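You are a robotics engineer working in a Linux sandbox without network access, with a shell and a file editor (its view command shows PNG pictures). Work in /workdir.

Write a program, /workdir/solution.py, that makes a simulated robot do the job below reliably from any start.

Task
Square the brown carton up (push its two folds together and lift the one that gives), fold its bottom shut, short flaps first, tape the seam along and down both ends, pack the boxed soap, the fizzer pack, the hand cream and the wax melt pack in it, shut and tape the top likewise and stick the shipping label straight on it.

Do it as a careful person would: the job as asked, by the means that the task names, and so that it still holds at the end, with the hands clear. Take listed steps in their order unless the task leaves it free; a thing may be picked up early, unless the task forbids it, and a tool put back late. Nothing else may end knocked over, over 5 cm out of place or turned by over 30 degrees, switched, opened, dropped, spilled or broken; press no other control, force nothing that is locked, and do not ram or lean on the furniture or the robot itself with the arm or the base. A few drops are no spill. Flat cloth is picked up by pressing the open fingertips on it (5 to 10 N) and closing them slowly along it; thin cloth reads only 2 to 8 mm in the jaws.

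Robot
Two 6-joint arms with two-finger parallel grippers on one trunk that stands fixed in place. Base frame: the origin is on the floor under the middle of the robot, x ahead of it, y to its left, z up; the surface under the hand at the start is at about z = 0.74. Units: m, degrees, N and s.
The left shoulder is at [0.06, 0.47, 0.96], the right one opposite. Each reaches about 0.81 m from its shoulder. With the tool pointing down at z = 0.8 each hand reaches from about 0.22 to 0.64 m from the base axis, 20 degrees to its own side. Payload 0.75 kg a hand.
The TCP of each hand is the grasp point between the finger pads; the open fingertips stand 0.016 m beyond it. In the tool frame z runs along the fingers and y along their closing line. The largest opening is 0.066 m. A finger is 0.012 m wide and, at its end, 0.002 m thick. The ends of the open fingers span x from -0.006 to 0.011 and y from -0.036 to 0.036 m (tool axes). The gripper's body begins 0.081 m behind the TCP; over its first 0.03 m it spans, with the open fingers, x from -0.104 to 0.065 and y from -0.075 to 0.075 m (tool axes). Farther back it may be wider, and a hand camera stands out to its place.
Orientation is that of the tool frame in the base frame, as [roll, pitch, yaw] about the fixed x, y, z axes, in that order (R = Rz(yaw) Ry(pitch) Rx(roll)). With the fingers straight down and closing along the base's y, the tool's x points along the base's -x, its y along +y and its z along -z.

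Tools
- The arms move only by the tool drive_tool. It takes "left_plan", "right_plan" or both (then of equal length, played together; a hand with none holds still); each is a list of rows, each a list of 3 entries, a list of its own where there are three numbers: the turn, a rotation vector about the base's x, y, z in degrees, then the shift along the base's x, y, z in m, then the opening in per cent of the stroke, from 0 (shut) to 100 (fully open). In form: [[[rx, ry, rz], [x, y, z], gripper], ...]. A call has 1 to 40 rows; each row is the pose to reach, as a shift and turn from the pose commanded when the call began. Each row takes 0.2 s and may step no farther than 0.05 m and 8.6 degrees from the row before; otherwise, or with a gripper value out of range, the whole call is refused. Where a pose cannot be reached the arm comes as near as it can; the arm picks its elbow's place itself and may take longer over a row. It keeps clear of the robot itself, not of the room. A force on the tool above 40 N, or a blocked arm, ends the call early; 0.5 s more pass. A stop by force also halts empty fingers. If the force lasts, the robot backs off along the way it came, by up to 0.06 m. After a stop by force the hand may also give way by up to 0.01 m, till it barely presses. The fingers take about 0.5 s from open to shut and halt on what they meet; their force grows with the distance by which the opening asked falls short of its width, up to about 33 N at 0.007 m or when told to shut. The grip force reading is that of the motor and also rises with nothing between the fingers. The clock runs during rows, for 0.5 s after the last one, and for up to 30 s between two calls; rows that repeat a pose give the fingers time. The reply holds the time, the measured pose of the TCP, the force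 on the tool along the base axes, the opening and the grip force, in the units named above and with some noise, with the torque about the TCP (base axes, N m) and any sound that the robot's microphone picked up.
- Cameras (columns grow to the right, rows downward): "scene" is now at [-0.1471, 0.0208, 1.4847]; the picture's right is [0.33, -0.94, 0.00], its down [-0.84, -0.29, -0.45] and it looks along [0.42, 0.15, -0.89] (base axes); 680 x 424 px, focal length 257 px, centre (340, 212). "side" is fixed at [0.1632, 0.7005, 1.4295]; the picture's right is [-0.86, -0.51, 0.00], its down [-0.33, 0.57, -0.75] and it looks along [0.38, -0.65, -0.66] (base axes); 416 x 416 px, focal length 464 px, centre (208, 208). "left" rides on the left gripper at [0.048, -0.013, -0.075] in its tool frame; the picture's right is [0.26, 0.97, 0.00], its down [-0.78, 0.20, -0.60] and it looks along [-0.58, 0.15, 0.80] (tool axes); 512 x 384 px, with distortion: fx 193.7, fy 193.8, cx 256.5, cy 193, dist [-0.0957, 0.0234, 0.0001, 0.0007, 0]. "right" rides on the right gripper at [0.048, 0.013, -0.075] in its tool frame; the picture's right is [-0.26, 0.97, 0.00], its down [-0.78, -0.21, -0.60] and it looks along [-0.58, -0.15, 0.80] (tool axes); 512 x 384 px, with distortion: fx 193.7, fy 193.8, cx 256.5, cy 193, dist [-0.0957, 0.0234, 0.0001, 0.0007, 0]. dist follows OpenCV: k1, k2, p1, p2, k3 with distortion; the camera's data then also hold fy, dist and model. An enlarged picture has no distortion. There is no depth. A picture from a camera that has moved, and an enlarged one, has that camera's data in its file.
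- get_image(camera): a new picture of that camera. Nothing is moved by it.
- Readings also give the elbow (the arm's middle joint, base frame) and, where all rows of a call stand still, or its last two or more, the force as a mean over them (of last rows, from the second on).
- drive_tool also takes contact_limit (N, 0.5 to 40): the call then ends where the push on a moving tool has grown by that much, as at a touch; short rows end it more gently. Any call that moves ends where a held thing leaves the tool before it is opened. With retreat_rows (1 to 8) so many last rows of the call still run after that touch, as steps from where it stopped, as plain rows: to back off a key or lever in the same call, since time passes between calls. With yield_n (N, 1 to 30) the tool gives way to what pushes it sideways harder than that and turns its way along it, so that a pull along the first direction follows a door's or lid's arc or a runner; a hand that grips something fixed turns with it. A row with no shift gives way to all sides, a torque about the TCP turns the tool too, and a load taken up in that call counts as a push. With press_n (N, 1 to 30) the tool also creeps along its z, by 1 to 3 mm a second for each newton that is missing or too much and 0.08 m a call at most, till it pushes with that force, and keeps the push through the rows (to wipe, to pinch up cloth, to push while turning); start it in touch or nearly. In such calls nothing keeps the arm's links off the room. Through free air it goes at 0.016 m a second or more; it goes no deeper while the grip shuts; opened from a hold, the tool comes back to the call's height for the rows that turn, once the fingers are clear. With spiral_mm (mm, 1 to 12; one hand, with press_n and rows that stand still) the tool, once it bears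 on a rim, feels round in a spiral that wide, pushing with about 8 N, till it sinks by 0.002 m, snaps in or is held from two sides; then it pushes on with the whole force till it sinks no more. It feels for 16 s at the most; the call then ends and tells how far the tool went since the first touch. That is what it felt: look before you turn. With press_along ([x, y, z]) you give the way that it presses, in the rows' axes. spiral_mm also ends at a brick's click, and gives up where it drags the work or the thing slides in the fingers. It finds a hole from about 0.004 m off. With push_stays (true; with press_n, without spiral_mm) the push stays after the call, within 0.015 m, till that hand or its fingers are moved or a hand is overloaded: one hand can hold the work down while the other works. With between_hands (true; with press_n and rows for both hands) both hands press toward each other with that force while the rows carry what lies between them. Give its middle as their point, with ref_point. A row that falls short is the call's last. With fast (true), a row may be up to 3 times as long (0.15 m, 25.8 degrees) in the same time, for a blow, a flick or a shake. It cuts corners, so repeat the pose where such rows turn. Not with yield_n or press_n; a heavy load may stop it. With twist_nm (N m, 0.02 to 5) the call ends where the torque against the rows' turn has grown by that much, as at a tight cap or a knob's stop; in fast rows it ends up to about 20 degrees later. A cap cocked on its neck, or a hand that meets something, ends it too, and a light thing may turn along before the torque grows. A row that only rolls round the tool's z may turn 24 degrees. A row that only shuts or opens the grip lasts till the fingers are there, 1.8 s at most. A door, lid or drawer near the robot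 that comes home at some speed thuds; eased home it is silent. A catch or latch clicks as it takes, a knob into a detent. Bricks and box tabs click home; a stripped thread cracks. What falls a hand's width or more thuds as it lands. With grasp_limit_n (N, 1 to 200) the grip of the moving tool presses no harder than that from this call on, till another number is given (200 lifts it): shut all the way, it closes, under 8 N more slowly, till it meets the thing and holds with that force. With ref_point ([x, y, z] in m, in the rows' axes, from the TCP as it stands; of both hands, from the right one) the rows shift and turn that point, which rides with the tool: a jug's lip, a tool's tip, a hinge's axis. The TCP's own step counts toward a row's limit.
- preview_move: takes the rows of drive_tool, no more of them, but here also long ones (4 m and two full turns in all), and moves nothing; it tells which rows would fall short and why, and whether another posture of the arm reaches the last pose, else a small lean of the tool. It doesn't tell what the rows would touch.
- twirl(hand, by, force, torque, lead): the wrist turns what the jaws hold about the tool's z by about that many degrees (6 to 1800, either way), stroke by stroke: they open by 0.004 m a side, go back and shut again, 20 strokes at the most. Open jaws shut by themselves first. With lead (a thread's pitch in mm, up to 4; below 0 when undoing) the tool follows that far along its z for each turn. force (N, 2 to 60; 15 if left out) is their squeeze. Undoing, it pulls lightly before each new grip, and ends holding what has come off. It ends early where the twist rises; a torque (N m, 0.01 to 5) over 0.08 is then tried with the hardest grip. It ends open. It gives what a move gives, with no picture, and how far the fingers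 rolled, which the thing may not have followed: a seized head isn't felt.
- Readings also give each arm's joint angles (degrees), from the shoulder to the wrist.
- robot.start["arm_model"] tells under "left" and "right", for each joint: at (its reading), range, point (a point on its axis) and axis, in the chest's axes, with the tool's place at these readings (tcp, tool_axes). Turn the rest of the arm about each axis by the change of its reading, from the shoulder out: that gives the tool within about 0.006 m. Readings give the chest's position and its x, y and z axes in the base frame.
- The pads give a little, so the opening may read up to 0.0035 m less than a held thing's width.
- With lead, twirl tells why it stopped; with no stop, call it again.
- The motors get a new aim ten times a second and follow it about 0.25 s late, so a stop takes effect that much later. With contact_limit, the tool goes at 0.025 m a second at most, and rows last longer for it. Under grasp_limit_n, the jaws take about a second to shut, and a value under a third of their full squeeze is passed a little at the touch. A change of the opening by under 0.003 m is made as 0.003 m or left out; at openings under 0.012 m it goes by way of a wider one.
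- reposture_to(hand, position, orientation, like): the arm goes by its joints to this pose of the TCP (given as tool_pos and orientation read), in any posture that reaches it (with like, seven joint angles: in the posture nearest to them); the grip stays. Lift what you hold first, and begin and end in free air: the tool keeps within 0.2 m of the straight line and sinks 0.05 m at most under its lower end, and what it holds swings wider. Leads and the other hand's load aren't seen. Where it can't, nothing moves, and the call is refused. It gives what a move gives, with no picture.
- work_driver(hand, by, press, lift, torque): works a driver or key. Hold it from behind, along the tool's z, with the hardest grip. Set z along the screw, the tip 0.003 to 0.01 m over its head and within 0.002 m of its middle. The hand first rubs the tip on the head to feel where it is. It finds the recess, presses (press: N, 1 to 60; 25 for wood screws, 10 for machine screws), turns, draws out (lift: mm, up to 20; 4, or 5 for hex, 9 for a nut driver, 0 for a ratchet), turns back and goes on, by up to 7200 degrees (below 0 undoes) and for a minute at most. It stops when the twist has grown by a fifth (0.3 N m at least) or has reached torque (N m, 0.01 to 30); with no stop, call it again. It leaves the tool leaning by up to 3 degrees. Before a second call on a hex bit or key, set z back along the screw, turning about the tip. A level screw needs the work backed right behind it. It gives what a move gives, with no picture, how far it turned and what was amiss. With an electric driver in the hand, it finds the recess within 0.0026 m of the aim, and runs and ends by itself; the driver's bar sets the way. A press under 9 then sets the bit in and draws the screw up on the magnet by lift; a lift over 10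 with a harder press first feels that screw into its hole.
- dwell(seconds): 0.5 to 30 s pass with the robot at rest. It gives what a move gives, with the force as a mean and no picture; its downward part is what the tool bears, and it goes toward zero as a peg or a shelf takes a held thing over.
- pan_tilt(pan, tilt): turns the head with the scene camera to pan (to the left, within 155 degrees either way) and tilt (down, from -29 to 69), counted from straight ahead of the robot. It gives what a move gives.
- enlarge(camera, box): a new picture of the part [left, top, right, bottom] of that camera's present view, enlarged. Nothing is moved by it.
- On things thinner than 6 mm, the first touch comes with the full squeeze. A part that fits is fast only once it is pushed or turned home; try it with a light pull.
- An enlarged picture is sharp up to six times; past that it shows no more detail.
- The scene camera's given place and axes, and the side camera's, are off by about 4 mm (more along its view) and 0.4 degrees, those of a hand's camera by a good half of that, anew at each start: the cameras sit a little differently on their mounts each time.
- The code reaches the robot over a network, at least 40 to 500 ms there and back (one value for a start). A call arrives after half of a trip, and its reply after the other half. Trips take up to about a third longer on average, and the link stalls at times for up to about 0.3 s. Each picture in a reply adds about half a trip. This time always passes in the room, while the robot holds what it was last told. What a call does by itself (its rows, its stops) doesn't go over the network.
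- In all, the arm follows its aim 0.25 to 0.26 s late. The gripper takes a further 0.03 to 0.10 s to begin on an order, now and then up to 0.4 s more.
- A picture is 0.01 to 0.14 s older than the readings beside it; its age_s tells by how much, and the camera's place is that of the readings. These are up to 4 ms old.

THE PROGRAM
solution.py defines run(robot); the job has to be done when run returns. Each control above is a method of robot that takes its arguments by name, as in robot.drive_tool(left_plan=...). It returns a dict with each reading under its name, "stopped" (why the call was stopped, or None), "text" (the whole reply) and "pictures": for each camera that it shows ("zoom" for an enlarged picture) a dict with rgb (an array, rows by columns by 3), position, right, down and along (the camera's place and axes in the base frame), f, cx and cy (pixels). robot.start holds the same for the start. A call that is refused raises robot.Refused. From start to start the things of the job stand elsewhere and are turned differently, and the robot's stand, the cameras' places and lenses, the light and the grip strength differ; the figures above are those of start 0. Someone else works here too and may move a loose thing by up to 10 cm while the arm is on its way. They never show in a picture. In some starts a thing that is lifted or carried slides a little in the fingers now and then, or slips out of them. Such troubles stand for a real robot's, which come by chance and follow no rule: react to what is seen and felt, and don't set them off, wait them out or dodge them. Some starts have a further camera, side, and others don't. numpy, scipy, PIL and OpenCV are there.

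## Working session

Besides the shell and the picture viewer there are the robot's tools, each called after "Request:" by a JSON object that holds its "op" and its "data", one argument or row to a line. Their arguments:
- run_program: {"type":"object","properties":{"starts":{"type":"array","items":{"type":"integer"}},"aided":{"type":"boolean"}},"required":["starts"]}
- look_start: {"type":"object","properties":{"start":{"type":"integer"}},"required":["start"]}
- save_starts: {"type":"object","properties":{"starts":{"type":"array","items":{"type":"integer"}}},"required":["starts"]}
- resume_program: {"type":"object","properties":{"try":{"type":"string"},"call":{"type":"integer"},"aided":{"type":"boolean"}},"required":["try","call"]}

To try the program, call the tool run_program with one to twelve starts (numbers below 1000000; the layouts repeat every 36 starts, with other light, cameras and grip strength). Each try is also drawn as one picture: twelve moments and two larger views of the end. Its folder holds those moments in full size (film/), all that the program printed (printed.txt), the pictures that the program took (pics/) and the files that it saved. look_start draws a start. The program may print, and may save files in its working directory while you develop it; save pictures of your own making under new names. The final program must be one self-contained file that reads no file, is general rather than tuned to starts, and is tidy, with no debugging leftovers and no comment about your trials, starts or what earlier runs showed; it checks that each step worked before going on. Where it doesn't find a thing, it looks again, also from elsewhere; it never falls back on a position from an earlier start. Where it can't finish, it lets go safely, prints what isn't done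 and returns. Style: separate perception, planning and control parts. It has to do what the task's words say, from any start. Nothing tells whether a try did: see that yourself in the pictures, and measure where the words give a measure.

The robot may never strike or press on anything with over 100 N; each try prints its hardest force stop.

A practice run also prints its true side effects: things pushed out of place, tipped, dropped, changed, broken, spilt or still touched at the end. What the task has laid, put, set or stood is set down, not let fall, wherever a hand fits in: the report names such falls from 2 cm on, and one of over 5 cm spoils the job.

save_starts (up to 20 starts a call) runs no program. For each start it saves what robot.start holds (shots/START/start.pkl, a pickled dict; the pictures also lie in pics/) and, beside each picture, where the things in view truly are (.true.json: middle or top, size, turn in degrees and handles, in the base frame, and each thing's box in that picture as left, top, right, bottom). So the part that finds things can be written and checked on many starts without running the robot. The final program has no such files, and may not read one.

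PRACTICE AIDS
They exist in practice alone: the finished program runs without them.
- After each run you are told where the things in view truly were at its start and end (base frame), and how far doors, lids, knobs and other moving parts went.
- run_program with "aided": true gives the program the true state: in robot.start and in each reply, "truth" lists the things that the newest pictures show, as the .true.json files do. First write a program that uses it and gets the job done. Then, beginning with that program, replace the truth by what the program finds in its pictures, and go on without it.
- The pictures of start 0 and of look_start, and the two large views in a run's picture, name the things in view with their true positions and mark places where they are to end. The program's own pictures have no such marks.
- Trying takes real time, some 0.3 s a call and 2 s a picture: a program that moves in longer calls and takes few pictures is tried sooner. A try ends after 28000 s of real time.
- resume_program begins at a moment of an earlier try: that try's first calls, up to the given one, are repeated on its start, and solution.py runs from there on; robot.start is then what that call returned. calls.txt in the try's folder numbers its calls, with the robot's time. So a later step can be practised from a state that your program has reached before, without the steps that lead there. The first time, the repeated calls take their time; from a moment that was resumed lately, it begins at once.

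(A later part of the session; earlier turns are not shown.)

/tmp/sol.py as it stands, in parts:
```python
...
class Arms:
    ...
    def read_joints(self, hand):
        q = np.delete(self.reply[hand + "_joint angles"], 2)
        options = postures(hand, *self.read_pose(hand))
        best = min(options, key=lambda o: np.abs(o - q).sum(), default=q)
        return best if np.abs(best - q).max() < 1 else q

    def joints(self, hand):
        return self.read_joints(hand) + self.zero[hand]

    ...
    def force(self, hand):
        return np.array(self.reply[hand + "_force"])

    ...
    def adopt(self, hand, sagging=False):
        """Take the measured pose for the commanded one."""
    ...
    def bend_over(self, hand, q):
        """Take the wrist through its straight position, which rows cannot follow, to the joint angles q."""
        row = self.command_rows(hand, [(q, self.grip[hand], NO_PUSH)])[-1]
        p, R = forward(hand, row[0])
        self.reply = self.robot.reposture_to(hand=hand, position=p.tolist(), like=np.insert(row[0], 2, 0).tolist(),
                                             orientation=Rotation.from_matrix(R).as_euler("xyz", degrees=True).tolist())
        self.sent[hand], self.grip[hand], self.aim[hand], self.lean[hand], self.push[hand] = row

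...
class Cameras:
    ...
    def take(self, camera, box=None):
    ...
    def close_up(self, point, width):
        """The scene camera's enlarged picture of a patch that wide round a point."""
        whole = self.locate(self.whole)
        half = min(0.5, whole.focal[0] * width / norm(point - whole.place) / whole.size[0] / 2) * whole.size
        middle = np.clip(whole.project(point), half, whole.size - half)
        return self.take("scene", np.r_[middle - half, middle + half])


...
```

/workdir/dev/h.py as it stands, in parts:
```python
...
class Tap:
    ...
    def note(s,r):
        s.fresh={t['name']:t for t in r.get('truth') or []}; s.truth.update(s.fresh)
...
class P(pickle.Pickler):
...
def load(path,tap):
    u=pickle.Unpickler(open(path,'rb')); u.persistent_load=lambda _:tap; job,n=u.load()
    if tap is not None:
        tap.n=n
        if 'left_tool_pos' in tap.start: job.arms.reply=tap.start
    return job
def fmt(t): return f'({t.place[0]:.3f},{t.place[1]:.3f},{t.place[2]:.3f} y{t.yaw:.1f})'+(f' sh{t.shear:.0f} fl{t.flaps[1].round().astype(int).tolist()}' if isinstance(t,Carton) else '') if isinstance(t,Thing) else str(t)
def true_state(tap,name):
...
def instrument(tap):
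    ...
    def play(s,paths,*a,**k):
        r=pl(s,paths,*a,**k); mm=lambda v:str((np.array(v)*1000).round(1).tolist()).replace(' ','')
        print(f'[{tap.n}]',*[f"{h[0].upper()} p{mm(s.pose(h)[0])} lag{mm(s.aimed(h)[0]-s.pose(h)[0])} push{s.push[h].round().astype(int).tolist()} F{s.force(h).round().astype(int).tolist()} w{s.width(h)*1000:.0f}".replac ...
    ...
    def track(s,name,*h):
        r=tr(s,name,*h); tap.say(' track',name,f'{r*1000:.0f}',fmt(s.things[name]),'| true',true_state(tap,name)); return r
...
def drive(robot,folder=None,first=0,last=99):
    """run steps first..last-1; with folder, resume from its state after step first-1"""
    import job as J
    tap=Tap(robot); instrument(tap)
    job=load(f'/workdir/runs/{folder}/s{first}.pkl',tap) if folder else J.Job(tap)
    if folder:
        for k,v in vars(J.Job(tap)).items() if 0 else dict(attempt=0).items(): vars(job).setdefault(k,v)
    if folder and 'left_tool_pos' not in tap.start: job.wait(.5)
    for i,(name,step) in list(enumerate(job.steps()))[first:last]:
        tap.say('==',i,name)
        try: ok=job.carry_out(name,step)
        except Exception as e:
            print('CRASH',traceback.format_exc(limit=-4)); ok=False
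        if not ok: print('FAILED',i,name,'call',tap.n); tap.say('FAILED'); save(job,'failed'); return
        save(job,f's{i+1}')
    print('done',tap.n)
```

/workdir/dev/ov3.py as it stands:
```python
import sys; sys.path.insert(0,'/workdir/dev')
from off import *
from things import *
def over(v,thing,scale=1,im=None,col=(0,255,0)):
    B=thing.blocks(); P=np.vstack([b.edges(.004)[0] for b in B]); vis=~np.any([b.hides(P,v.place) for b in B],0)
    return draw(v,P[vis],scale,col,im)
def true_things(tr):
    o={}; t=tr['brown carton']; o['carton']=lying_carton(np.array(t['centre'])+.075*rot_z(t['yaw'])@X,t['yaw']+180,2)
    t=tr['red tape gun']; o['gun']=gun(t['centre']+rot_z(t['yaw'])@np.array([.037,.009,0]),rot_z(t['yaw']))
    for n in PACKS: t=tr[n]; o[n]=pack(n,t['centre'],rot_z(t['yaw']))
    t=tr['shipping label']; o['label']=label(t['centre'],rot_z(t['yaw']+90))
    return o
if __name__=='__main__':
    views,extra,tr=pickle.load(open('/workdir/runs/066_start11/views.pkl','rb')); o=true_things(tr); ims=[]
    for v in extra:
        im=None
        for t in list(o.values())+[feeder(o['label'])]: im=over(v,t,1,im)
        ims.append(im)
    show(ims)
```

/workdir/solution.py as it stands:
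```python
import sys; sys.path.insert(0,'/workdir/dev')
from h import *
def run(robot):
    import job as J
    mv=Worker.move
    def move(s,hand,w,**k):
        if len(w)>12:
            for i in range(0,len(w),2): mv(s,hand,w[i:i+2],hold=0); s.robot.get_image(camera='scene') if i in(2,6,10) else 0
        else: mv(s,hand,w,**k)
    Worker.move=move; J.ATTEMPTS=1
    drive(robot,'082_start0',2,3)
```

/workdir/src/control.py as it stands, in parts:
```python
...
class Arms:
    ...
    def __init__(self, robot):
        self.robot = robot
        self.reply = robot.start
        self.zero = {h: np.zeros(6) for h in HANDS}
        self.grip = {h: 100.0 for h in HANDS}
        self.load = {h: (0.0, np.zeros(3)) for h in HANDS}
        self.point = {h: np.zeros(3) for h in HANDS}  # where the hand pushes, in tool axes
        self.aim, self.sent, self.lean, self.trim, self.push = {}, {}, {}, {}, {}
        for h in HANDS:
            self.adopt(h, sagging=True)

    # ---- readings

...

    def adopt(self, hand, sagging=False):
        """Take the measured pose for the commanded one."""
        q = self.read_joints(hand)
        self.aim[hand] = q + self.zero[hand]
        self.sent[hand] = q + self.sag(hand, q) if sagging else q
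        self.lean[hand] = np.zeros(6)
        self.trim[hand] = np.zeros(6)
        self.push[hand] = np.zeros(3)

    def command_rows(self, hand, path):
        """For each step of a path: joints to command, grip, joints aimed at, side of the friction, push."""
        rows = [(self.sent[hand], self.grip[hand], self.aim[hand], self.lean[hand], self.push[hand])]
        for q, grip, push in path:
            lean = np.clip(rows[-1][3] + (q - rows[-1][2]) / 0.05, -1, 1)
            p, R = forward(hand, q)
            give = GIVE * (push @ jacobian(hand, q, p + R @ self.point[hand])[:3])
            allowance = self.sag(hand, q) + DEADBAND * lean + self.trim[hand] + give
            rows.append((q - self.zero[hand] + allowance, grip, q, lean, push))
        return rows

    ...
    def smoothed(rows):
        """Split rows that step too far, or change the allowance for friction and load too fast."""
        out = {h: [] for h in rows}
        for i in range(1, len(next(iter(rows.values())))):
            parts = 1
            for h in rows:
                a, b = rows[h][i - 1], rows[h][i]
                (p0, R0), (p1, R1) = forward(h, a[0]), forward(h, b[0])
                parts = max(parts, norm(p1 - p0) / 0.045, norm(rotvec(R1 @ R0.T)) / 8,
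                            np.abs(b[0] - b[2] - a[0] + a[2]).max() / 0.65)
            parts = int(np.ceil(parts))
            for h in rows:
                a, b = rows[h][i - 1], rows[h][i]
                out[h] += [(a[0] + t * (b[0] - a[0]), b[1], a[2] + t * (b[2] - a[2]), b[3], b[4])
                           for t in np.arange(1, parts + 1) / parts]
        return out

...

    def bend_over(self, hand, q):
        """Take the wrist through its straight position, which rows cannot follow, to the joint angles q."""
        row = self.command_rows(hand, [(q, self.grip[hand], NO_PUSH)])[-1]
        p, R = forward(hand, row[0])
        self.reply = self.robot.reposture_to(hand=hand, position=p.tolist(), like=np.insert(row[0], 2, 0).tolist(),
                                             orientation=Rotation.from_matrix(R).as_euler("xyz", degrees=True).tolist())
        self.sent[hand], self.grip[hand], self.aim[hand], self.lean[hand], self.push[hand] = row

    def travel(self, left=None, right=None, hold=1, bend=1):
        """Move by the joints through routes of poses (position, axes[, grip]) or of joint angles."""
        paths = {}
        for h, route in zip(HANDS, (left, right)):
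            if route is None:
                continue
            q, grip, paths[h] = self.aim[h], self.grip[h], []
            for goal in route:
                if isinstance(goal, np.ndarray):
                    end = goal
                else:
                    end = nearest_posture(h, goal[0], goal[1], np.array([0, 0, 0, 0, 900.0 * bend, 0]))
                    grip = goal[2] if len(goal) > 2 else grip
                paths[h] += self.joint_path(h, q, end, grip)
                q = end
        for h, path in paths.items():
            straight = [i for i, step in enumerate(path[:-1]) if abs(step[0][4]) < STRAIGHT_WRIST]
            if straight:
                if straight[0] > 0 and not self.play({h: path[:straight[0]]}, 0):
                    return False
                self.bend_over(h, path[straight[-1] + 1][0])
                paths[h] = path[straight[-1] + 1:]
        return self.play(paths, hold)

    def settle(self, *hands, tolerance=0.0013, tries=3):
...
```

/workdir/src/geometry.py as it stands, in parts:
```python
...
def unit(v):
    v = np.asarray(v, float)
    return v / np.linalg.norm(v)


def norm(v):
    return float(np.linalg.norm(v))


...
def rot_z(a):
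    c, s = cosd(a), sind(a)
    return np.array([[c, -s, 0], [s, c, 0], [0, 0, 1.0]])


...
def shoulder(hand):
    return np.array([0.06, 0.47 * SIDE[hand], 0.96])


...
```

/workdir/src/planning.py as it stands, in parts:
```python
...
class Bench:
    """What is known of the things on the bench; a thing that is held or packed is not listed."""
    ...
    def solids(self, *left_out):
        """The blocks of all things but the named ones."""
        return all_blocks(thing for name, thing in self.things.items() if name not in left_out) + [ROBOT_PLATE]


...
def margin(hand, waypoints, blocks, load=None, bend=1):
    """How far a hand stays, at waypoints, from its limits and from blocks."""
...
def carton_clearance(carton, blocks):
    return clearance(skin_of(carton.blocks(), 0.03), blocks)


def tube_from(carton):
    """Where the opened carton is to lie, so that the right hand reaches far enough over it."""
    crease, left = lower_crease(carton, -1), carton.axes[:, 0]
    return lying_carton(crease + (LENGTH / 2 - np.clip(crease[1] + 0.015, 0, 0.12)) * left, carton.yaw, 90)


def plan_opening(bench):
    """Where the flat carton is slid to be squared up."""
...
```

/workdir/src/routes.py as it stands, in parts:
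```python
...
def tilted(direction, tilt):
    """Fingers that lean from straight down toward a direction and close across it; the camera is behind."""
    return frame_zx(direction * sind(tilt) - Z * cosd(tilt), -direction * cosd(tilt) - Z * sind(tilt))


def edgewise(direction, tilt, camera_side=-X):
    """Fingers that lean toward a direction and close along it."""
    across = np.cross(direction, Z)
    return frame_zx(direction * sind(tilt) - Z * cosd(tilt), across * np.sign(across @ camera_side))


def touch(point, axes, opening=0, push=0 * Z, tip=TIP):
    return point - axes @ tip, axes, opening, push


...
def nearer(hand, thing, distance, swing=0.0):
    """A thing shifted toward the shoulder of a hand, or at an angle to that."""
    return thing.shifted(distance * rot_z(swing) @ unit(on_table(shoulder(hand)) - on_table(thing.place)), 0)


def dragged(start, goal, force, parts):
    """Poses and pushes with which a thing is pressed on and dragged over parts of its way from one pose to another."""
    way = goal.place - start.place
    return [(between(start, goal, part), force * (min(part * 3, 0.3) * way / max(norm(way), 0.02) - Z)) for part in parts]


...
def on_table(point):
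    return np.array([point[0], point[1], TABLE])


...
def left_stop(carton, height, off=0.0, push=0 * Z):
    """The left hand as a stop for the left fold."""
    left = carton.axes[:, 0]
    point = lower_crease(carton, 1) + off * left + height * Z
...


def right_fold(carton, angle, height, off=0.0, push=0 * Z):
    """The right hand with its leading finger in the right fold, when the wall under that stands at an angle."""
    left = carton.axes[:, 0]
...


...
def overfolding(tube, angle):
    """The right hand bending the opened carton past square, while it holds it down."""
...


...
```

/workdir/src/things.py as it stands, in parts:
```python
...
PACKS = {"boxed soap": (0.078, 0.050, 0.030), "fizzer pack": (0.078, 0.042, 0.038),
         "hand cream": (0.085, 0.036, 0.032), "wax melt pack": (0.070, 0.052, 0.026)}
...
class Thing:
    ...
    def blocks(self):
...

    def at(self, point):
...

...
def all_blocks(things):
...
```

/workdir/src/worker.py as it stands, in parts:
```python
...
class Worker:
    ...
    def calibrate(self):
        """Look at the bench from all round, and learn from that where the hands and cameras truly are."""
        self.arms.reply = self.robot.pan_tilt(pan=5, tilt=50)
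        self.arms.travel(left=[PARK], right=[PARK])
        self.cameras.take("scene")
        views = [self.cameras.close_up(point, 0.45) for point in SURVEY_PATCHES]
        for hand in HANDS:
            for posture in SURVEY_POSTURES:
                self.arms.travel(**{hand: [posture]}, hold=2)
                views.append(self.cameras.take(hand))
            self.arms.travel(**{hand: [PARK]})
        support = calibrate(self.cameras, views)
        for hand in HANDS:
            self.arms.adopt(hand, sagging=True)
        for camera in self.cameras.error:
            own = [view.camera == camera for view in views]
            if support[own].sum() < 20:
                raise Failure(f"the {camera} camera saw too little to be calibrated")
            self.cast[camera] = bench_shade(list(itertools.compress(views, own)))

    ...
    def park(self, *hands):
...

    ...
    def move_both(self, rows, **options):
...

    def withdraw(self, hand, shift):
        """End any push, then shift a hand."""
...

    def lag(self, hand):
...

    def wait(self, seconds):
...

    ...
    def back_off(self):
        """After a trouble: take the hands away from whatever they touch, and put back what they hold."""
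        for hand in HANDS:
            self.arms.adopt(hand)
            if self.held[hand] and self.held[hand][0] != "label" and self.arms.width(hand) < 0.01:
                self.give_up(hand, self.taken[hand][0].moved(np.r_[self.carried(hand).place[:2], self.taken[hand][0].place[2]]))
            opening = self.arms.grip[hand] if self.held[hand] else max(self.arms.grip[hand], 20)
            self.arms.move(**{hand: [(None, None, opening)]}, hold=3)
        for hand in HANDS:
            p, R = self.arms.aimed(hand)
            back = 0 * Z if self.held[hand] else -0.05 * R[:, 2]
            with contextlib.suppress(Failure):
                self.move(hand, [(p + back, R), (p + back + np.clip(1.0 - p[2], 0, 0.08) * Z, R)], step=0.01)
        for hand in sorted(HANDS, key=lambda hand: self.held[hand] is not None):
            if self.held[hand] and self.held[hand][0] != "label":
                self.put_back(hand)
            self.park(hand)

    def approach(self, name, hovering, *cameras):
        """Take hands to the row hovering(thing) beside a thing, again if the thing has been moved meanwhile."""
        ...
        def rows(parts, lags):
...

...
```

```bash
cd /workdir; cat dev/p; cat dev/l; cat dev/t; cat dev/t3.py; ls dev; nproc
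```

```text
#!/bin/bash
# run stdin as python with dev helpers
rm -f /tmp/a.png
( echo "import sys; sys.path[:0]=['/workdir/dev']; from v import *; from ed import sub,between as betw,stub,note"; cat ) | python -
#!/bin/bash
# l RUN [from [to]] : compact dev.log
d=$(ls -d /workdir/runs/$1* | head -1)
awk -v a=${2:-0} -v b=${3:-9999} '{n=substr($1,2)+0} /^\[/ && n>=a && n<=b' $d/dev.log | grep -v -E '  fit|heard: (rip, )*rip.\]$|SAVED|transit' | sed -E 's/np.float64//g; s/ +/ /g; s/array//g' | cut -c1-${W:-150}
#!/bin/bash
d=$(ls -d /workdir/runs/$1* | head -1)
awk -v a=${2:-0} -v b=${3:-9999} '{n=substr($1,2)+0} n>=a && n<=b' $d/trace.log | cut -c1-${W:-200}
import sys,time; sys.path.insert(0,'/workdir/dev')
from ov3 import *
from planning import *
L=pickle.load(open('/workdir/dev/lay23.pkl','rb'))
f=lambda t:f'({t.place[0]:.3f},{t.place[1]:.3f},{t.yaw:.0f})'
for k in [int(a) for a in sys.argv[1:]] or range(23):
    o=dict(L[k]); clutter=o.pop('clutter'); b=Bench(o,o.pop('edge')); t0=time.time(); s=f'{k:2} '
    flat,m=plan_opening(b); s+=f'open {f(flat)} {m*1000:.0f} '; o['carton']=tube_from(flat)
    W,m=plan_standing(b,False); s+=f'| W {f(W)} {m*1000:.0f} '; o['carton']=W
    g,m=plan_gun(gun_options(b),W)
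    if g: s+=f"| gun {f(o['gun'])}>{f(g[0])} t{g[1]} {m*1000:.0f} k{plan_stance(o['gun'],g[0],b.solids('gun'))[1]*1000:.0f} "; o['gun']=g[0]
    o['carton']=W.folded(90,90)
    l,m=plan_lying(b); s+=f'| L {f(l)} {m*1000:.0f} '; o['carton']=l
    W,m=plan_standing(b,True); s+=f'| W2 {f(W)} {m*1000:.0f} '; g,m=plan_gun(gun_options(b),W); s+=f'{f(g[0])} {m*1000:.0f}' if g else ''
    print(s,f'{time.time()-t0:.0f}s',flush=True)
__pycache__
an1.py
an2.py
an3.py
an4.py
an5.py
an6.py
cloud.py
ed.py
give.py
guns.pkl
h.py
l
lay.py
lay23.pkl
layouts.pkl
lib.py
lib0.py
mklay.py
off.py
ov.py
ov3.py
p
pick_views.py
st.py
survey.py
t
t1.py
t2.py
t3.py
t4.py
truth.py
v.py
vis.py
x.py
2
```

```bash
cd /workdir; grep -rhi "out of reach" runs/*/dev.log runs/*/printed.txt runs/*/calls.txt 2>/dev/null | cut -c1-420 | sort | uniq | awk 'length>200' | head -8; head -c 600 runs/082_start9/calls.txt; dev/t 082_start9 151 165
```

```text
[435] drive_tool ["right hand out of reach, approached as far as the arm can: row 1 (row 1: the arm would meet the robot's body; short by 0.015 m and 4.0 degre", 'the right wrist leant on something, up to 20 N']
1 1.2 s pan_tilt
2 8.1 s drive_tool
3 8.3 s get_image
4 8.7 s enlarge
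5 9.2 s enlarge
6 9.6 s enlarge
7 10.0 s enlarge
8 10.4 s enlarge
9 10.8 s enlarge
10 16.2 s drive_tool
11 16.4 s get_image
12 18.7 s drive_tool
13 19.0 s get_image
14 21.6 s drive_tool
15 21.8 s get_image
16 29.4 s drive_tool
17 29.6 s get_image
18 35.2 s drive_tool
19 35.5 s get_image
20 43.0 s drive_tool
21 43.3 s get_image
22 47.8 s drive_tool
23 48.1 s get_image
24 52.4 s drive_tool
25 52.7 s get_image
26 58.8 s drive_tool
27 64.0 s drive_tool
28 64.3 s get_image
29 66.6 s drive_tool
30 66.9 s get_image
31 69.4 s drive_[152] L p[344.2,600.4,1096.1] lag[0.3,2.3,-1.6] push[0,0,0] F[4,1,1] w0 | [0.325, 0.093, 0.866] y-136.0 t90
[153] R p[678.4,-59.4,855.4] lag[1.8,-0.8,-3.0] push[0,0,0] F[-6,-4,1] w56 | [0.325, 0.093, 0.866] y-136.0 t90 babf=53 batf=1 lebf=89 lew=89
[154] R p[683.0,-61.5,854.3] lag[-2.9,1.3,-1.8] push[0,0,0] F[-2,-2,2] w56 | [0.325, 0.093, 0.866] y-136.0 t90 babf=53 batf=1 lebf=89 lew=89
[155] R p[678.1,-62.0,845.1] lag[2.0,1.8,7.3] push[0,0,0] F[-6,-4,1] w56 | [0.325, 0.093, 0.866] y-136.0 t90 babf=53 batf=1 lebf=89 lew=89
[156] R p[681.3,-59.0,854.5] lag[-1.2,-1.1,-2.1] push[0,0,0] F[1,0,0] w56 | [0.325, 0.093, 0.866] y-136.0 t90 babf=53 batf=1 lebf=89 lew=89
[159] R p[681.0,-59.3,828.3] lag[-0.9,-0.8,-5.9] push[0,0,0] F[-8,-4,2] w56 | [0.325, 0.093, 0.866] y-136.0 t90 babf=53 batf=1 lebf=89 lew=89
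[160] R p[631.9,-90.0,767.3] lag[14.3,7.4,45.8] push[-3,-2,-12] F[8,5,-3] w56 | [0.325, 0.093, 0.866] y-136.0 t90 babf=53 batf=1 lebf=89 lew=89
[161] R p[635.4,-89.7,772.3] lag[13.6,7.0,41.0] push[-3,-2,-12] F[5,4,-2] w56 | [0.325, 0.093, 0.866] y-136.0 t90 babf=53 batf=1 lebf=89 lew=89
[162] R p[634.8,-88.8,856.6] lag[-0.0,-1.3,1.7] push[0,0,0] F[0,0,-3] w56 | [0.325, 0.093, 0.866] y-136.0 t90 babf=53 batf=1 lebf=89 lew=89 ribf=90
```

```bash
cd /workdir; ls runs/082_start9/sg | sort -n | tr '\n' ' ' | cut -c1-400; cat dev/v.py; cat dev/ed.py
```

```text
44.pkl 45.pkl 46.pkl 47.pkl 48.pkl 49.pkl 50.pkl 51.pkl 56.pkl 61.pkl 65.pkl 70.pkl 73.pkl 93.pkl 103.pkl 104.pkl 105.pkl 106.pkl 110.pkl 119.pkl 124.pkl 132.pkl 133.pkl 134.pkl 139.pkl 148.pkl 150.pkl 151.pkl 157.pkl 158.pkl 163.pkl 164.pkl 165.pkl 172.pkl 173.pkl 177.pkl 178.pkl 183.pkl 184.pkl 185.pkl 192.pkl 193.pkl 197.pkl 198.pkl 203.pkl 204.pkl 205.pkl 212.pkl 213.pkl 217.pkl 218.pkl 223.pk
"""v.py run n [n..]: the sights of these calls with the things as believed at the next sight (overlay); sg(run,n) loads one"""
import sys,glob; sys.path.insert(0,'/workdir/dev')
from h import *
from off import draw,show
def folder(run): return glob.glob(f'/workdir/runs/{int(run):03d}_*')[0] if str(run).isdigit() else f'/workdir/runs/{run}'
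def sg(run,n):
    v,cast,screens,things,held,poses,truth,fresh=pickle.load(open(f'{folder(run)}/sg/{n}.pkl','rb')); v.rgb=cv2.imdecode(v.rgb,1)
    cast=np.r_[cast,4.8][:3]; s=Sight(v,cast,screens); s.things,s.held,s.poses,s.truth,s.fresh=things,held,poses,truth,fresh; return s
def calls(run): return sorted(int(os.path.basename(f)[:-4]) for f in glob.glob(f'{folder(run)}/sg/*.pkl'))
def over(v,things,scale=1,im=None,col=(0,255,0)):
    B=all_blocks(things); P=np.vstack([b.edges(.005)[0] for b in B]); vis=~np.any([b.hides(P,v.place) for b in B],0)
    return draw(v,P[vis],scale,col,im)
def rest(s,*out): return all_blocks(t for n,t in s.things.items() if n not in out+('unknown',))
if __name__=='__main__':
    run=sys.argv[1]; ims=[]; C=calls(run)
    for a in sys.argv[2:]:
        n=int(a.rstrip('p')); s=sg(run,n); later=[c for c in C if c>n+2]; t=sg(run,later[0]) if later else s
        T=[x for k,x in t.things.items() if k not in('unknown','board','feeder')]+[x[1].moved(s.poses[h][0]+s.poses[h][1]@x[1].place,s.poses[h][1]@x[1].axes) for h,x in t.held.items() if x and s.held[h]]
        ims.append(draw(s.view,np.zeros((1,3))) if a.endswith('p') else over(s.view,T))
    show(ims)
def sub(f,a,b,n=1):
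    f='/workdir/src/'+f+'.py' if '/' not in f else f
    s=open(f).read(); assert a in s,(f,a); open(f,'w').write(s.replace(a,b) if n==0 else s.replace(a,b,n))
def between(f,a,b,new):
    f='/workdir/src/'+f+'.py' if '/' not in f else f
    s=open(f).read(); i=s.index(a); j=s.index(b,i) if b else len(s); open(f,'w').write(s[:i]+new+s[j:])
def stub(*a): open('/workdir/solution.py','w').write(f"import sys; sys.path.insert(0,'/workdir/dev')\nfrom h import *\ndef run(robot): drive(robot,*{a!r})\n")
def note(t): open('/workdir/NOTES.md','a').write('- '+t+'\n')
```

```bash
cd /workdir; python dev/v.py 082_start9 157 158 163 164; python - <<'E'
import pickle,sys
sys.path.insert(0,'/workdir/dev')
from v import *
L=pickle.load(open('/workdir/dev/lay23.pkl','rb'))
for k in range(23):
    g=L[k]['gun']; print(k, fmt(g), round(norm(on_table(g.place)-on_table(shoulder('right'))),3), round(norm(on_table(g.at(np.array([-.085,-.0265,0])))-on_table(shoulder('left'))),3),end=' | ')
    if k%2: print()
E
```

```text
0 (0.692,-0.052,0.769 y-93.0) 0.758 0.75 | 1 (0.668,-0.079,0.769 y-103.0) 0.723 0.758 | 
2 (0.618,-0.047,0.769 y-77.0) 0.7 0.676 | 3 (0.599,-0.217,0.769 y-90.0) 0.595 0.791 | 
4 (0.597,-0.152,0.769 y-93.0) 0.624 0.743 | 5 (0.580,-0.208,0.769 y-96.0) 0.582 0.775 | 
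6 (0.644,-0.107,0.769 y-90.0) 0.688 0.744 | 7 (0.554,-0.082,0.769 y-90.0) 0.628 0.661 | 
8 (0.644,-0.062,0.769 y-90.0) 0.712 0.715 | 9 (0.707,-0.038,0.769 y-85.0) 0.778 0.747 | 
10 (0.669,-0.177,0.769 y-90.0) 0.676 0.809 | 11 (0.638,-0.197,0.769 y-102.0) 0.639 0.812 | 
12 (0.678,-0.163,0.769 y-75.0) 0.69 0.798 | 13 (0.602,-0.022,0.769 y-93.0) 0.703 0.66 | 
14 (0.601,-0.221,0.769 y-87.0) 0.595 0.794 | 15 (0.599,-0.202,0.769 y-90.0) 0.602 0.779 | 
16 (0.594,-0.212,0.769 y-90.0) 0.593 0.784 | 17 (0.627,-0.107,0.769 y-93.0) 0.673 0.734 | 
18 (0.597,-0.160,0.769 y-90.0) 0.62 0.747 | 19 (0.566,-0.123,0.769 y-102.0) 0.614 0.709 | 
20 (0.625,-0.177,0.769 y-72.0) 0.636 0.771 | 21 (0.609,-0.048,0.769 y-105.0) 0.692 0.694 | 
22 (0.555,-0.205,0.769 y-87.0) 0.561 0.752 | 
```

View /tmp/a.png

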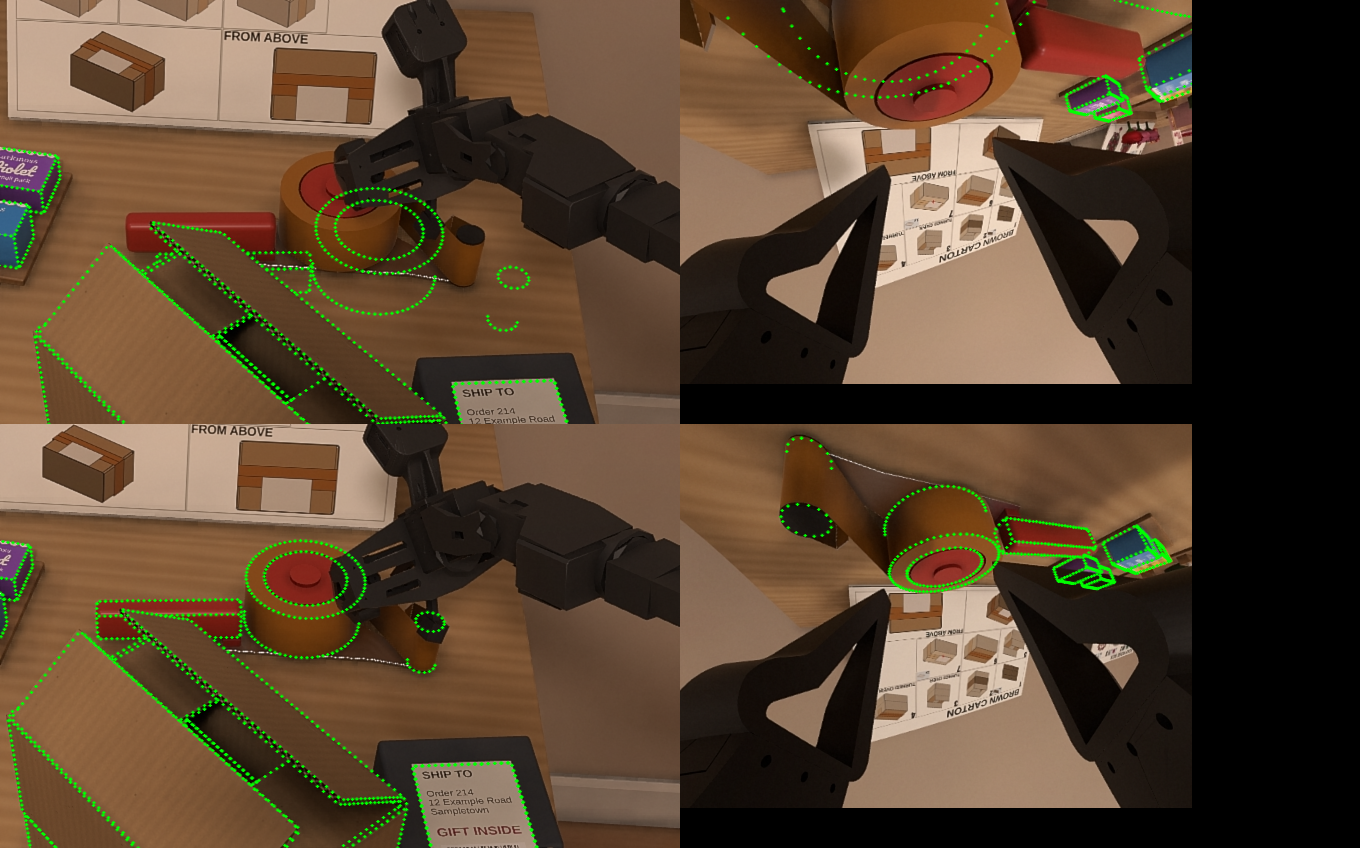

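```bash
cd /workdir; grep SAVED runs/082_start9/dev.log; python - <<'E'
import pickle
s=pickle.load(open('shots/0/start.pkl','rb'))
print([j['range'] for j in s['arm_model']['right']['joints']] if 'joints' in s['arm_model']['right'] else s['arm_model']['right'].keys())
E
cat > solution.py <<'E'
import sys; sys.path.insert(0,'/workdir/dev')
from h import *
import job as J
def run(robot):
    tap=Tap(robot); instrument(tap); job=load('/workdir/runs/082_start9/s4.pkl',tap); job.wait(.5)
    job.park('right','left'); job.track('gun')
    def pr(tag,hand):
        print(tag,(job.arms.pose(hand)[0]*1000).round(),(job.lag(hand)*1000).round(),job.arms.force(hand).round(),true_state(tap,'gun'))
    def press(thing,h,push):
        out=on_table(thing.place)-on_table(shoulder('right')); short=max(.022,norm(out)-.752)
        return {'right':touch(thing.at(HUB_TOP*Z)+h*Z-short*unit(out),tilted(unit(out),53),25,push,TIP_CORNER)}
    start=job.approach('gun',lambda t:press(t,.04,0*Z),'right'); pr('hover','right')
    goal=nearer('right',start,.05)
    job.move_both([press(start,.005,0*Z)],step=.01); pr('near','right')
    for pose,push in dragged(start,goal,14,np.linspace(0,1,9)):
        job.move_both([press(pose,0,push)],step=.008); job.cameras.take('right'); pr('pull','right')
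E
```

```text
[51] SAVED s1
[103] SAVED s2
[119] SAVED s3
[148] SAVED s4
[231] SAVED failed
dict_keys(['at', 'range', 'point', 'axis', 'slides', 'tcp', 'tool_axes'])
```

Request:
{"op": "resume_program", "data": {
  "try": "082_start9",
  "call": 148,
  "aided": true
}}

```text
start 9: the program ran to its end; ended at 451 s after 27 calls; force stops 0; side effects: none; picture: runs/084_start9/film.png
truly, at the start (base frame, m): brown carton middle [0.416, 0.23, 0.742], turned -79.0 degrees; boxed soap middle [0.674, 0.38, 0.763], turned -98.0 degrees; brown carton inside top [0.372, 0.222, 0.818], turned -79.0 degrees; fizzer pack middle [0.66, 0.277, 0.767], turned -98.0 degrees; hand cream middle [0.755, 0.367, 0.764], turned -98.0 degrees; wax melt pack middle [0.739, 0.263, 0.761], turned -98.0 degrees; shipping label middle [0.42, -0.164, 0.815], turned -83.0 degrees; brown carton back bottom flap middle [0.356, 0.067, 0.751], turned to 0.0 degrees (shut 90.0, open 0.0); brown carton back wall middle [0.444, 0.083, 0.751], turned to 178.0 degrees (shut 90.0, open 0.0); brown carton front bottom flap middle [0.328, 0.214, 0.742], turned to 0.0 degrees (shut 90.0, open 0.0); brown carton left bottom flap middle [0.326, 0.249, 0.748], turned to 0.0 degrees (shut 90.0, open 0.0); label feeder middle [0.446, -0.161, 0.777], turned -83.0 degrees; brown carton back top flap middle [0.531, 0.1, 0.751], turned to 0.0 degrees (shut 90.0, open 0.0); brown carton left wall middle [0.409, 0.265, 0.748], turned to 2.0 degrees (shut 90.0, open 0.0); brown carton left top flap middle [0.492, 0.281, 0.748], turned to 0.0 degrees (shut 90.0, open 0.0); brown carton front top flap middle [0.503, 0.247, 0.742], turned to 0.0 degrees (shut 90.0, open 0.0)
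truly, at the end (base frame, m): brown carton middle [0.325, 0.093, 0.866], turned -136.0 degrees; boxed soap middle [0.674, 0.38, 0.763], turned -98.0 degrees; fizzer pack middle [0.66, 0.277, 0.767], turned -98.0 degrees; hand cream middle [0.755, 0.367, 0.764], turned -98.0 degrees; wax melt pack middle [0.739, 0.263, 0.761], turned -98.0 degrees; shipping label middle [0.42, -0.164, 0.815], turned -83.0 degrees; red tape gun middle [0.696, -0.002, 0.769], turned -85.0 degrees; label feeder middle [0.446, -0.161, 0.777], turned -83.0 degrees; brown carton back top flap middle [0.429, -0.018, 0.778], turned to 1.0 degrees (shut 90.0, open 0.0); brown carton back wall middle [0.43, -0.019, 0.866], turned to 90.6 degrees (shut 90.0, open 0.0); brown carton left top flap middle [0.458, 0.114, 0.782], turned to 0.0 degrees (shut 90.0, open 0.0); brown carton left wall middle [0.458, 0.114, 0.866], turned to 89.4 degrees (shut 90.0, open 0.0); brown carton back bottom flap middle [0.409, 0.003, 0.94], turned to 53.1 degrees (shut 90.0, open 0.0); brown carton left bottom flap middle [0.431, 0.088, 0.914], turned to 89.3 degrees (shut 90.0, open 0.0); brown carton right top flap middle [0.296, -0.04, 0.782], turned to -0.0 degrees (shut 90.0, open 0.0); carton leaflet middle [0.945, 0.081, 0.873], turned -90.0 degrees
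truly, parts that move: brown carton back bottom flap turns from 90 (shut) to 0 (open) degrees: 0 at the start, -7.3 to 90.3 on the way, 53.1 at the end; brown carton back wall turns from 90 (shut) to 0 (open) degrees: 178 at the start, 45 to 178 on the way, 90.6 at the end; brown carton front bottom flap turns from 90 (shut) to 0 (open) degrees: 0 at the start, 0 to 90.3 on the way, 53.1 at the end; brown carton left bottom flap turns from 90 (shut) to 0 (open) degrees: 0 at the start, 0 to 147 on the way, 89.3 at the end; brown carton back top flap turns from 90 (shut) to 0 (open) degrees: 0 at the start, 0 to 3.5 on the way, 1 at the end; brown carton left wall turns from 90 (shut) to 0 (open) degrees: 2 at the start, 2 to 135 on the way, 89.4 at the end; brown carton left top flap turns from 90 (shut) to 0 (open) degrees: 0 at the start, 0 to 0 on the way, 0 at the end; brown carton front top flap turns from 90 (shut) to 0 (open) degrees: 0 at the start, -2.3 to 1.3 on the way, 0.5 at the end
hover [684. -61. 852.] [-2.  2.  0.] [-8. -8.  0.] [ 0.707 -0.038  0.769] y-85.0 t0
near [684. -61. 818.] [-2.  2. -2.] [-6. -4.  2.] [ 0.707 -0.038  0.769] y-85.0 t0
pull [686. -60. 813.] [-3.  1. -2.] [-0. -0. 18.] [ 0.707 -0.038  0.769] y-85.0 t0
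pull [686. -60. 813.] [-3.  1. -2.] [-0. -1. 20.] [ 0.707 -0.038  0.769] y-85.0 t0
pull [683. -61. 814.] [-4.  1. -2.] [ 4.  2. 15.] [ 0.707 -0.038  0.769] y-85.0 t0
pull [677. -65. 814.] [-3.  1. -2.] [ 6.  5. 15.] [ 0.707 -0.038  0.769] y-85.0 t0
pull [671. -68. 814.] [-2.  1. -2.] [ 4.  3. 17.] [ 0.707 -0.038  0.769] y-85.0 t0
pull [666. -71. 814.] [-2.  1. -2.] [ 5.  3. 15.] [ 0.707 -0.038  0.769] y-85.0 t0
pull [663. -76. 813.] [-4.  1. -1.] [ 5.  3. 15.] [ 0.707 -0.038  0.769] y-85.0 t0
pull [644. -88. 772.] [10. 11. 40.] [1. 0. 1.] [ 0.708 -0.038  0.769] y-85.0 t0
pull [637. -92. 761.] [11. 11. 51.] [ 7.  5. -2.] [ 0.708 -0.038  0.769] y-85.0 t0
```

```bash
cd /workdir; cat > solution.py <<'E'
import sys; sys.path.insert(0,'/workdir/dev')
from h import *
import job as J
def run(robot):
    print(robot.start.keys() if 0 else '')
    tap=Tap(robot); instrument(tap); job=load('/workdir/runs/082_start9/s4.pkl',tap); job.wait(.5)
    job.park('right','left'); job.track('gun')
    def pr(tag,hand):
        print(tag,(job.arms.pose(hand)[0]*1000).round(),(job.lag(hand)*1000).round(),job.arms.force(hand).round(),true_state(tap,'gun')[:22])
    for name,mk,tip,op in (('flip',lambda o:tilted(o,46)@rot_z(180),np.array([-.006,0,.016]),25),('edge',lambda o:edgewise(o,46,Y),np.array([0,0,.016]),0)):
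        def press(thing,h,push):
            out=on_table(thing.place)-on_table(shoulder('right')); short=max(.025,norm(out)-.742)
            return {'right':touch(thing.at(HUB_TOP*Z)+h*Z-short*unit(out),mk(unit(out)),op,push,tip)}
        start=job.approach('gun',lambda t:press(t,.04,0*Z),'right'); pr(name,'right')
        goal=nearer('right',start,.016)
        job.move_both([press(start,.005,0*Z)],step=.01)
        for pose,push in dragged(start,goal,14,np.linspace(0,1,3)):
            job.move_both([press(pose,0,push)],step=.008); job.cameras.close_up(start.place,.4); pr('pull','right')
        job.withdraw('right',.05*Z); job.park('right')
E
python - <<'E'
import pickle
s=pickle.load(open('/workdir/shots/0/start.pkl','rb'))
print(s['arm_model']['right']['range'])
E
```

```text
[[-175.0, 175.0], [-104.0, 70.0], [0.0, 0.0], [2.0, 178.0], [-175.0, 175.0], [-105.0, 126.0], [-175.0, 175.0]]
```

Request:
{"op": "resume_program", "data": {
  "try": "082_start9",
  "call": 148,
  "aided": true
}}

```text
start 9: the program crashed; ended at 430 s after 5 calls; force stops 0; side effects: none; picture: runs/085_start9/film.png
truly, at the start (base frame, m): brown carton middle [0.416, 0.23, 0.742], turned -79.0 degrees; boxed soap middle [0.674, 0.38, 0.763], turned -98.0 degrees; brown carton inside top [0.372, 0.222, 0.818], turned -79.0 degrees; fizzer pack middle [0.66, 0.277, 0.767], turned -98.0 degrees; hand cream middle [0.755, 0.367, 0.764], turned -98.0 degrees; wax melt pack middle [0.739, 0.263, 0.761], turned -98.0 degrees; shipping label middle [0.42, -0.164, 0.815], turned -83.0 degrees; brown carton back bottom flap middle [0.356, 0.067, 0.751], turned to 0.0 degrees (shut 90.0, open 0.0); brown carton back wall middle [0.444, 0.083, 0.751], turned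 to 178.0 degrees (shut 90.0, open 0.0); brown carton front bottom flap middle [0.328, 0.214, 0.742], turned to 0.0 degrees (shut 90.0, open 0.0); brown carton left bottom flap middle [0.326, 0.249, 0.748], turned to 0.0 degrees (shut 90.0, open 0.0); label feeder middle [0.446, -0.161, 0.777], turned -83.0 degrees; brown carton back top flap middle [0.531, 0.1, 0.751], turned to 0.0 degrees (shut 90.0, open 0.0); brown carton left wall middle [0.409, 0.265, 0.748], turned to 2.0 degrees (shut 90.0, open 0.0); brown carton left top flap middle [0.492, 0.281, 0.748], turned to 0.0 degrees (shut 90.0, open 0.0); brown carton front top flap middle [0.503, 0.247, 0.742], turned to 0.0 degrees (shut 90.0, open 0.0)
truly, at the end (base frame, m): brown carton middle [0.325, 0.093, 0.866], turned -136.0 degrees; boxed soap middle [0.674, 0.38, 0.763], turned -98.0 degrees; fizzer pack middle [0.66, 0.277, 0.767], turned -98.0 degrees; hand cream middle [0.755, 0.367, 0.764], turned -98.0 degrees; wax melt pack middle [0.739, 0.263, 0.761], turned -98.0 degrees; shipping label middle [0.42, -0.164, 0.815], turned -83.0 degrees; red tape gun middle [0.695, -0.002, 0.769], turned -85.0 degrees; brown carton back wall middle [0.43, -0.019, 0.866], turned to 90.6 degrees (shut 90.0, open 0.0); label feeder middle [0.446, -0.161, 0.777], turned -83.0 degrees; brown carton back top flap middle [0.429, -0.018, 0.778], turned to 1.0 degrees (shut 90.0, open 0.0); brown carton left wall middle [0.458, 0.114, 0.866], turned to 89.4 degrees (shut 90.0, open 0.0); brown carton back bottom flap middle [0.409, 0.003, 0.94], turned to 53.1 degrees (shut 90.0, open 0.0); brown carton left top flap middle [0.458, 0.114, 0.782], turned to 0.0 degrees (shut 90.0, open 0.0); brown carton left bottom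 flap middle [0.431, 0.088, 0.914], turned to 89.3 degrees (shut 90.0, open 0.0); carton leaflet middle [0.945, 0.081, 0.873], turned -90.0 degrees; brown carton right bottom flap middle [0.324, -0.014, 0.913], turned to 90.3 degrees (shut 90.0, open 0.0)
truly, parts that move: brown carton back bottom flap turns from 90 (shut) to 0 (open) degrees: 0 at the start, 0 to 53.1 on the way, 53.1 at the end; brown carton back wall turns from 90 (shut) to 0 (open) degrees: 178 at the start, 90.6 to 178 on the way, 90.6 at the end; brown carton front bottom flap turns from 90 (shut) to 0 (open) degrees: 0 at the start, 0 to 53.1 on the way, 53.1 at the end; brown carton left bottom flap turns from 90 (shut) to 0 (open) degrees: 0 at the start, 0 to 89.3 on the way, 89.3 at the end; brown carton back top flap turns from 90 (shut) to 0 (open) degrees: 0 at the start, 0 to 1 on the way, 1 at the end; brown carton left wall turns from 90 (shut) to 0 (open) degrees: 2 at the start, 2 to 89.4 on the way, 89.4 at the end; brown carton left top flap turns from 90 (shut) to 0 (open) degrees: 0 at the start, 0 to 0 on the way, 0 at the end; brown carton front top flap turns from 90 (shut) to 0 (open) degrees: 0 at the start, 0 to 0.5 on the way, 0.5 at the end

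Traceback (most recent call last):
  File "solution.py", line 14, in run
    start=job.approach('gun',lambda t:press(t,.04,0*Z),'right'); pr(name,'right')
  File "/workdir/src/worker.py", line 256, in approach
    self.go(hand, row[hand])
    ~~~~~~~^^^^^^^^^^^^^^^^^
  File "/workdir/src/worker.py", line 188, in go
    self.ensure(self.arms.travel(**{hand: way[:-1] + [(*forward(hand, goal), opening)]}, hold=hold, bend=np.sign(goal[4])))
    ~~~~~~~~~~~^^^^^^^^^^^^^^^^^^^^^^^^^^^^^^^^^^^^^^^^^^^^^^^^^^^^^^^^^^^^^^^^^^^^^^^^^^^^^^^^^^^^^^^^^^^^^^^^^^^^^^^^^^^^
  File "/workdir/src/worker.py", line 178, in ensure
    raise Failure("a move ended early: " + (self.arms.reply["stopped"] or "out of reach"))
geometry.Failure: a move ended early: out of reach
```

```bash
cd /workdir; dev/p <<'E'
sub('control','''        self.aim, self.sent, self.lean, self.trim, self.push = {}, {}, {}, {}, {}
        for h in HANDS:
            self.adopt(h, sagging=True)
''','''        self.aim, self.sent, self.lean, self.trim, self.push = {}, {}, {}, {}, {}
        self.unsure = set()  # hands whose last command is only guessed
        for h in HANDS:
            self.guess_command(h)
''')
betw('control','    def adopt(self','    def command_rows','''    def adopt(self, hand):
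        """Take the measured pose for the one aimed at."""
        self.aim[hand] = self.joints(hand)
        self.lean[hand], self.trim[hand], self.push[hand] = np.zeros(6), np.zeros(6), np.zeros(3)

    def guess_command(self, hand):
        q = self.read_joints(hand)
        self.sent[hand] = q + self.sag(hand, q)
        self.unsure.add(hand)
        self.adopt(hand)

''')
sub('control','''            rows.append((q - self.zero[hand] + allowance, grip, q, lean, push))''','''            rows.append((np.clip(q - self.zero[hand] + allowance, JOINT_LOW + 0.5, JOINT_HIGH - 0.5), grip, q, lean, push))''')
sub('control','''                for h in rows:
                    self.adopt(h)
''','''                for h in rows:
                    self.guess_command(h)
''')
sub('control','''    def bend_over(self, hand, q):
        """Take the wrist through its straight position, which rows cannot follow, to the joint angles q."""''','''    def reposture(self, hand, q):
        """Command joint angles outright. Unlike rows, that can pass the straight wrist and needs no earlier command."""''')
sub('control','''self.lean[hand], self.push[hand] = row
''','''self.lean[hand], self.push[hand] = row
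        self.unsure.discard(hand)
''')
sub('control','''            q, grip, paths[h] = self.aim[h], self.grip[h], []
''','''            q, grip, paths[h], self.trim[h] = self.aim[h], self.grip[h], [], np.zeros(6)
''')
sub('control','''                self.bend_over(h, path[straight[-1] + 1][0])
                paths[h] = path[straight[-1] + 1:]
        return self.play(paths, hold)
''','''                self.reposture(h, path[straight[-1] + 1][0])
                paths[h] = path[straight[-1] + 1:]
        if not self.play(paths, hold):
            return False
        for h in sorted(self.unsure & set(paths)):
            self.reposture(h, self.aim[h])
        return True
''')
sub('worker','self.arms.adopt(hand, sagging=True)','self.arms.adopt(hand)')
sub('/workdir/dev/h.py',"        for k,v in vars(J.Job(tap)).items() if 0 else dict(attempt=0).items(): vars(job).setdefault(k,v)","        for k,v in dict(attempt=0).items(): vars(job).setdefault(k,v)")
sub('/workdir/dev/h.py',"        tap.n=n\n","        tap.n=n; vars(job.arms).setdefault('unsure',set(HANDS))\n")
note('rim drag slips at tilt>45 (finger body mu~.4); flipped radial hand needs q6=180 (no). far gun: left pushes the handle end. back_off must keep arms.sent; resync by reposture after stops')
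E
cat > dev/t5.py <<'E'
import sys,time; sys.path.insert(0,'/workdir/dev')
from ov3 import *
from planning import *
L=pickle.load(open('/workdir/dev/lay23.pkl','rb'))
f=lambda t:f'({t.place[0]:.3f},{t.place[1]:.3f},{t.yaw:.0f})'
for k in [int(a) for a in sys.argv[1:]] or range(23):
    o=dict(L[k]); clutter=o.pop('clutter'); b=Bench(o,o.pop('edge')); t0=time.time()
    flat,m=plan_opening(b); ground=b.solids('carton')[:-1]; fl=dict.fromkeys(HANDS,0.)
    F=b.things['feeder'].blocks()+b.things['label'].blocks(); B=all_blocks(b.things[n] for n in ('board',*PACKS)); 
    r=margin('right',[right_fold(flat,2,.003,.012)],F); r2=margin('right',[overfolding(tube_from(flat),135)],ground); l=margin('left',[left_stop(flat,.001,.012),left_stop(flat,.03,.012)],ground)
    print(f"{k:2} edge {b.edge:.3f} feeder{f(b.things['feeder'])} board{f(b.things['board'])} -> {f(flat)} m{m*1000:.0f} R{r*1000:.0f} R2 {r2*1000:.0f} L{l*1000:.0f} C{carton_clearance(flat,B)*1000:.0f} {time.time()-t0:.0f}s",flush=True)
E
python dev/t5.py
```

```text
 0 edge 0.240 feeder(0.320,-0.256,-10) board(0.523,0.300,86) -> (0.330,0.050,97) m8 R12 R2 45 L30 C6 2s
 1 edge 0.232 feeder(0.323,-0.207,-4) board(0.486,0.358,17) -> (0.330,0.095,90) m0 R7 R2 47 L27 C-4 2s
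 2 edge 0.236 feeder(0.366,-0.224,2) board(0.646,0.374,-9) -> (0.330,0.065,76) m17 R18 R2 48 L34 C100 0s
 3 edge 0.228 feeder(0.333,-0.325,0) board(0.610,0.258,77) -> (0.330,0.005,90) m16 R16 R2 53 L32 C59 0s
 4 edge 0.248 feeder(0.338,-0.268,-5) board(0.556,0.275,70) -> (0.330,0.065,97) m16 R19 R2 45 L31 C12 0s
 5 edge 0.232 feeder(0.333,-0.325,0) board(0.520,0.250,9) -> (0.330,-0.025,83) m5 R5 R2 46 L26 C15 3s
 6 edge 0.236 feeder(0.383,-0.225,0) board(0.486,0.336,-7) -> (0.330,0.080,90) m6 R11 R2 47 L32 C2 2s
 7 edge 0.240 feeder(0.358,-0.165,5) board(0.510,0.376,-76) -> (0.330,0.140,97) m10 R12 R2 42 L34 C9 2s
 8 edge 0.272 feeder(0.383,-0.175,0) board(0.647,0.263,3) -> (0.342,0.080,83) m-7 R0 R2 47 L-7 C58 2s
 9 edge 0.266 feeder(0.420,-0.164,7) board(0.707,0.322,82) -> (0.336,0.110,83) m19 R24 R2 49 L21 C100 0s
10 edge 0.272 feeder(0.395,-0.325,13) board(0.619,0.235,7) -> (0.342,-0.040,76) m14 R23 R2 40 L34 C47 0s
11 edge 0.246 feeder(0.361,-0.267,-13) board(0.621,0.219,-59) -> (0.330,0.020,76) m14 R14 R2 49 L34 C59 0s
12 edge 0.234 feeder(0.344,-0.288,-2) board(0.549,0.299,-2) -> (0.330,0.020,76) m15 R15 R2 49 L25 C46 0s
13 edge 0.234 feeder(0.413,-0.158,-13) board(0.549,0.413,-15) -> (0.330,0.110,83) m16 R31 R2 50 L34 C76 0s
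14 edge 0.226 feeder(0.333,-0.325,0) board(0.590,0.241,73) -> (0.330,0.005,90) m16 R16 R2 53 L32 C34 0s
15 edge 0.226 feeder(0.333,-0.325,0) board(0.598,0.227,85) -> (0.330,0.005,90) m16 R16 R2 53 L32 C59 0s
16 edge 0.230 feeder(0.333,-0.325,0) board(0.555,0.268,-17) -> (0.330,0.005,90) m16 R16 R2 53 L32 C32 0s
17 edge 0.240 feeder(0.443,-0.273,-2) board(0.552,0.292,88) -> (0.330,0.065,90) m22 R48 R2 47 L34 C18 0s
18 edge 0.236 feeder(0.333,-0.275,0) board(0.617,0.197,80) -> (0.330,0.050,90) m13 R13 R2 47 L30 C71 0s
19 edge 0.224 feeder(0.360,-0.326,8) board(0.428,0.272,-12) -> (0.330,-0.025,97) m4 R8 R2 61 L4 C23 2s
20 edge 0.228 feeder(0.364,-0.313,-9) board(0.556,0.229,19) -> (0.330,0.035,97) m14 R28 R2 46 L28 C16 1s
21 edge 0.236 feeder(0.355,-0.187,0) board(0.612,0.370,-13) -> (0.330,0.140,90) m14 R14 R2 47 L34 C42 0s
22 edge 0.228 feeder(0.328,-0.334,0) board(0.448,0.249,-31) -> (0.330,-0.025,97) m2 R12 R2 61 L15 C-1 2s
```

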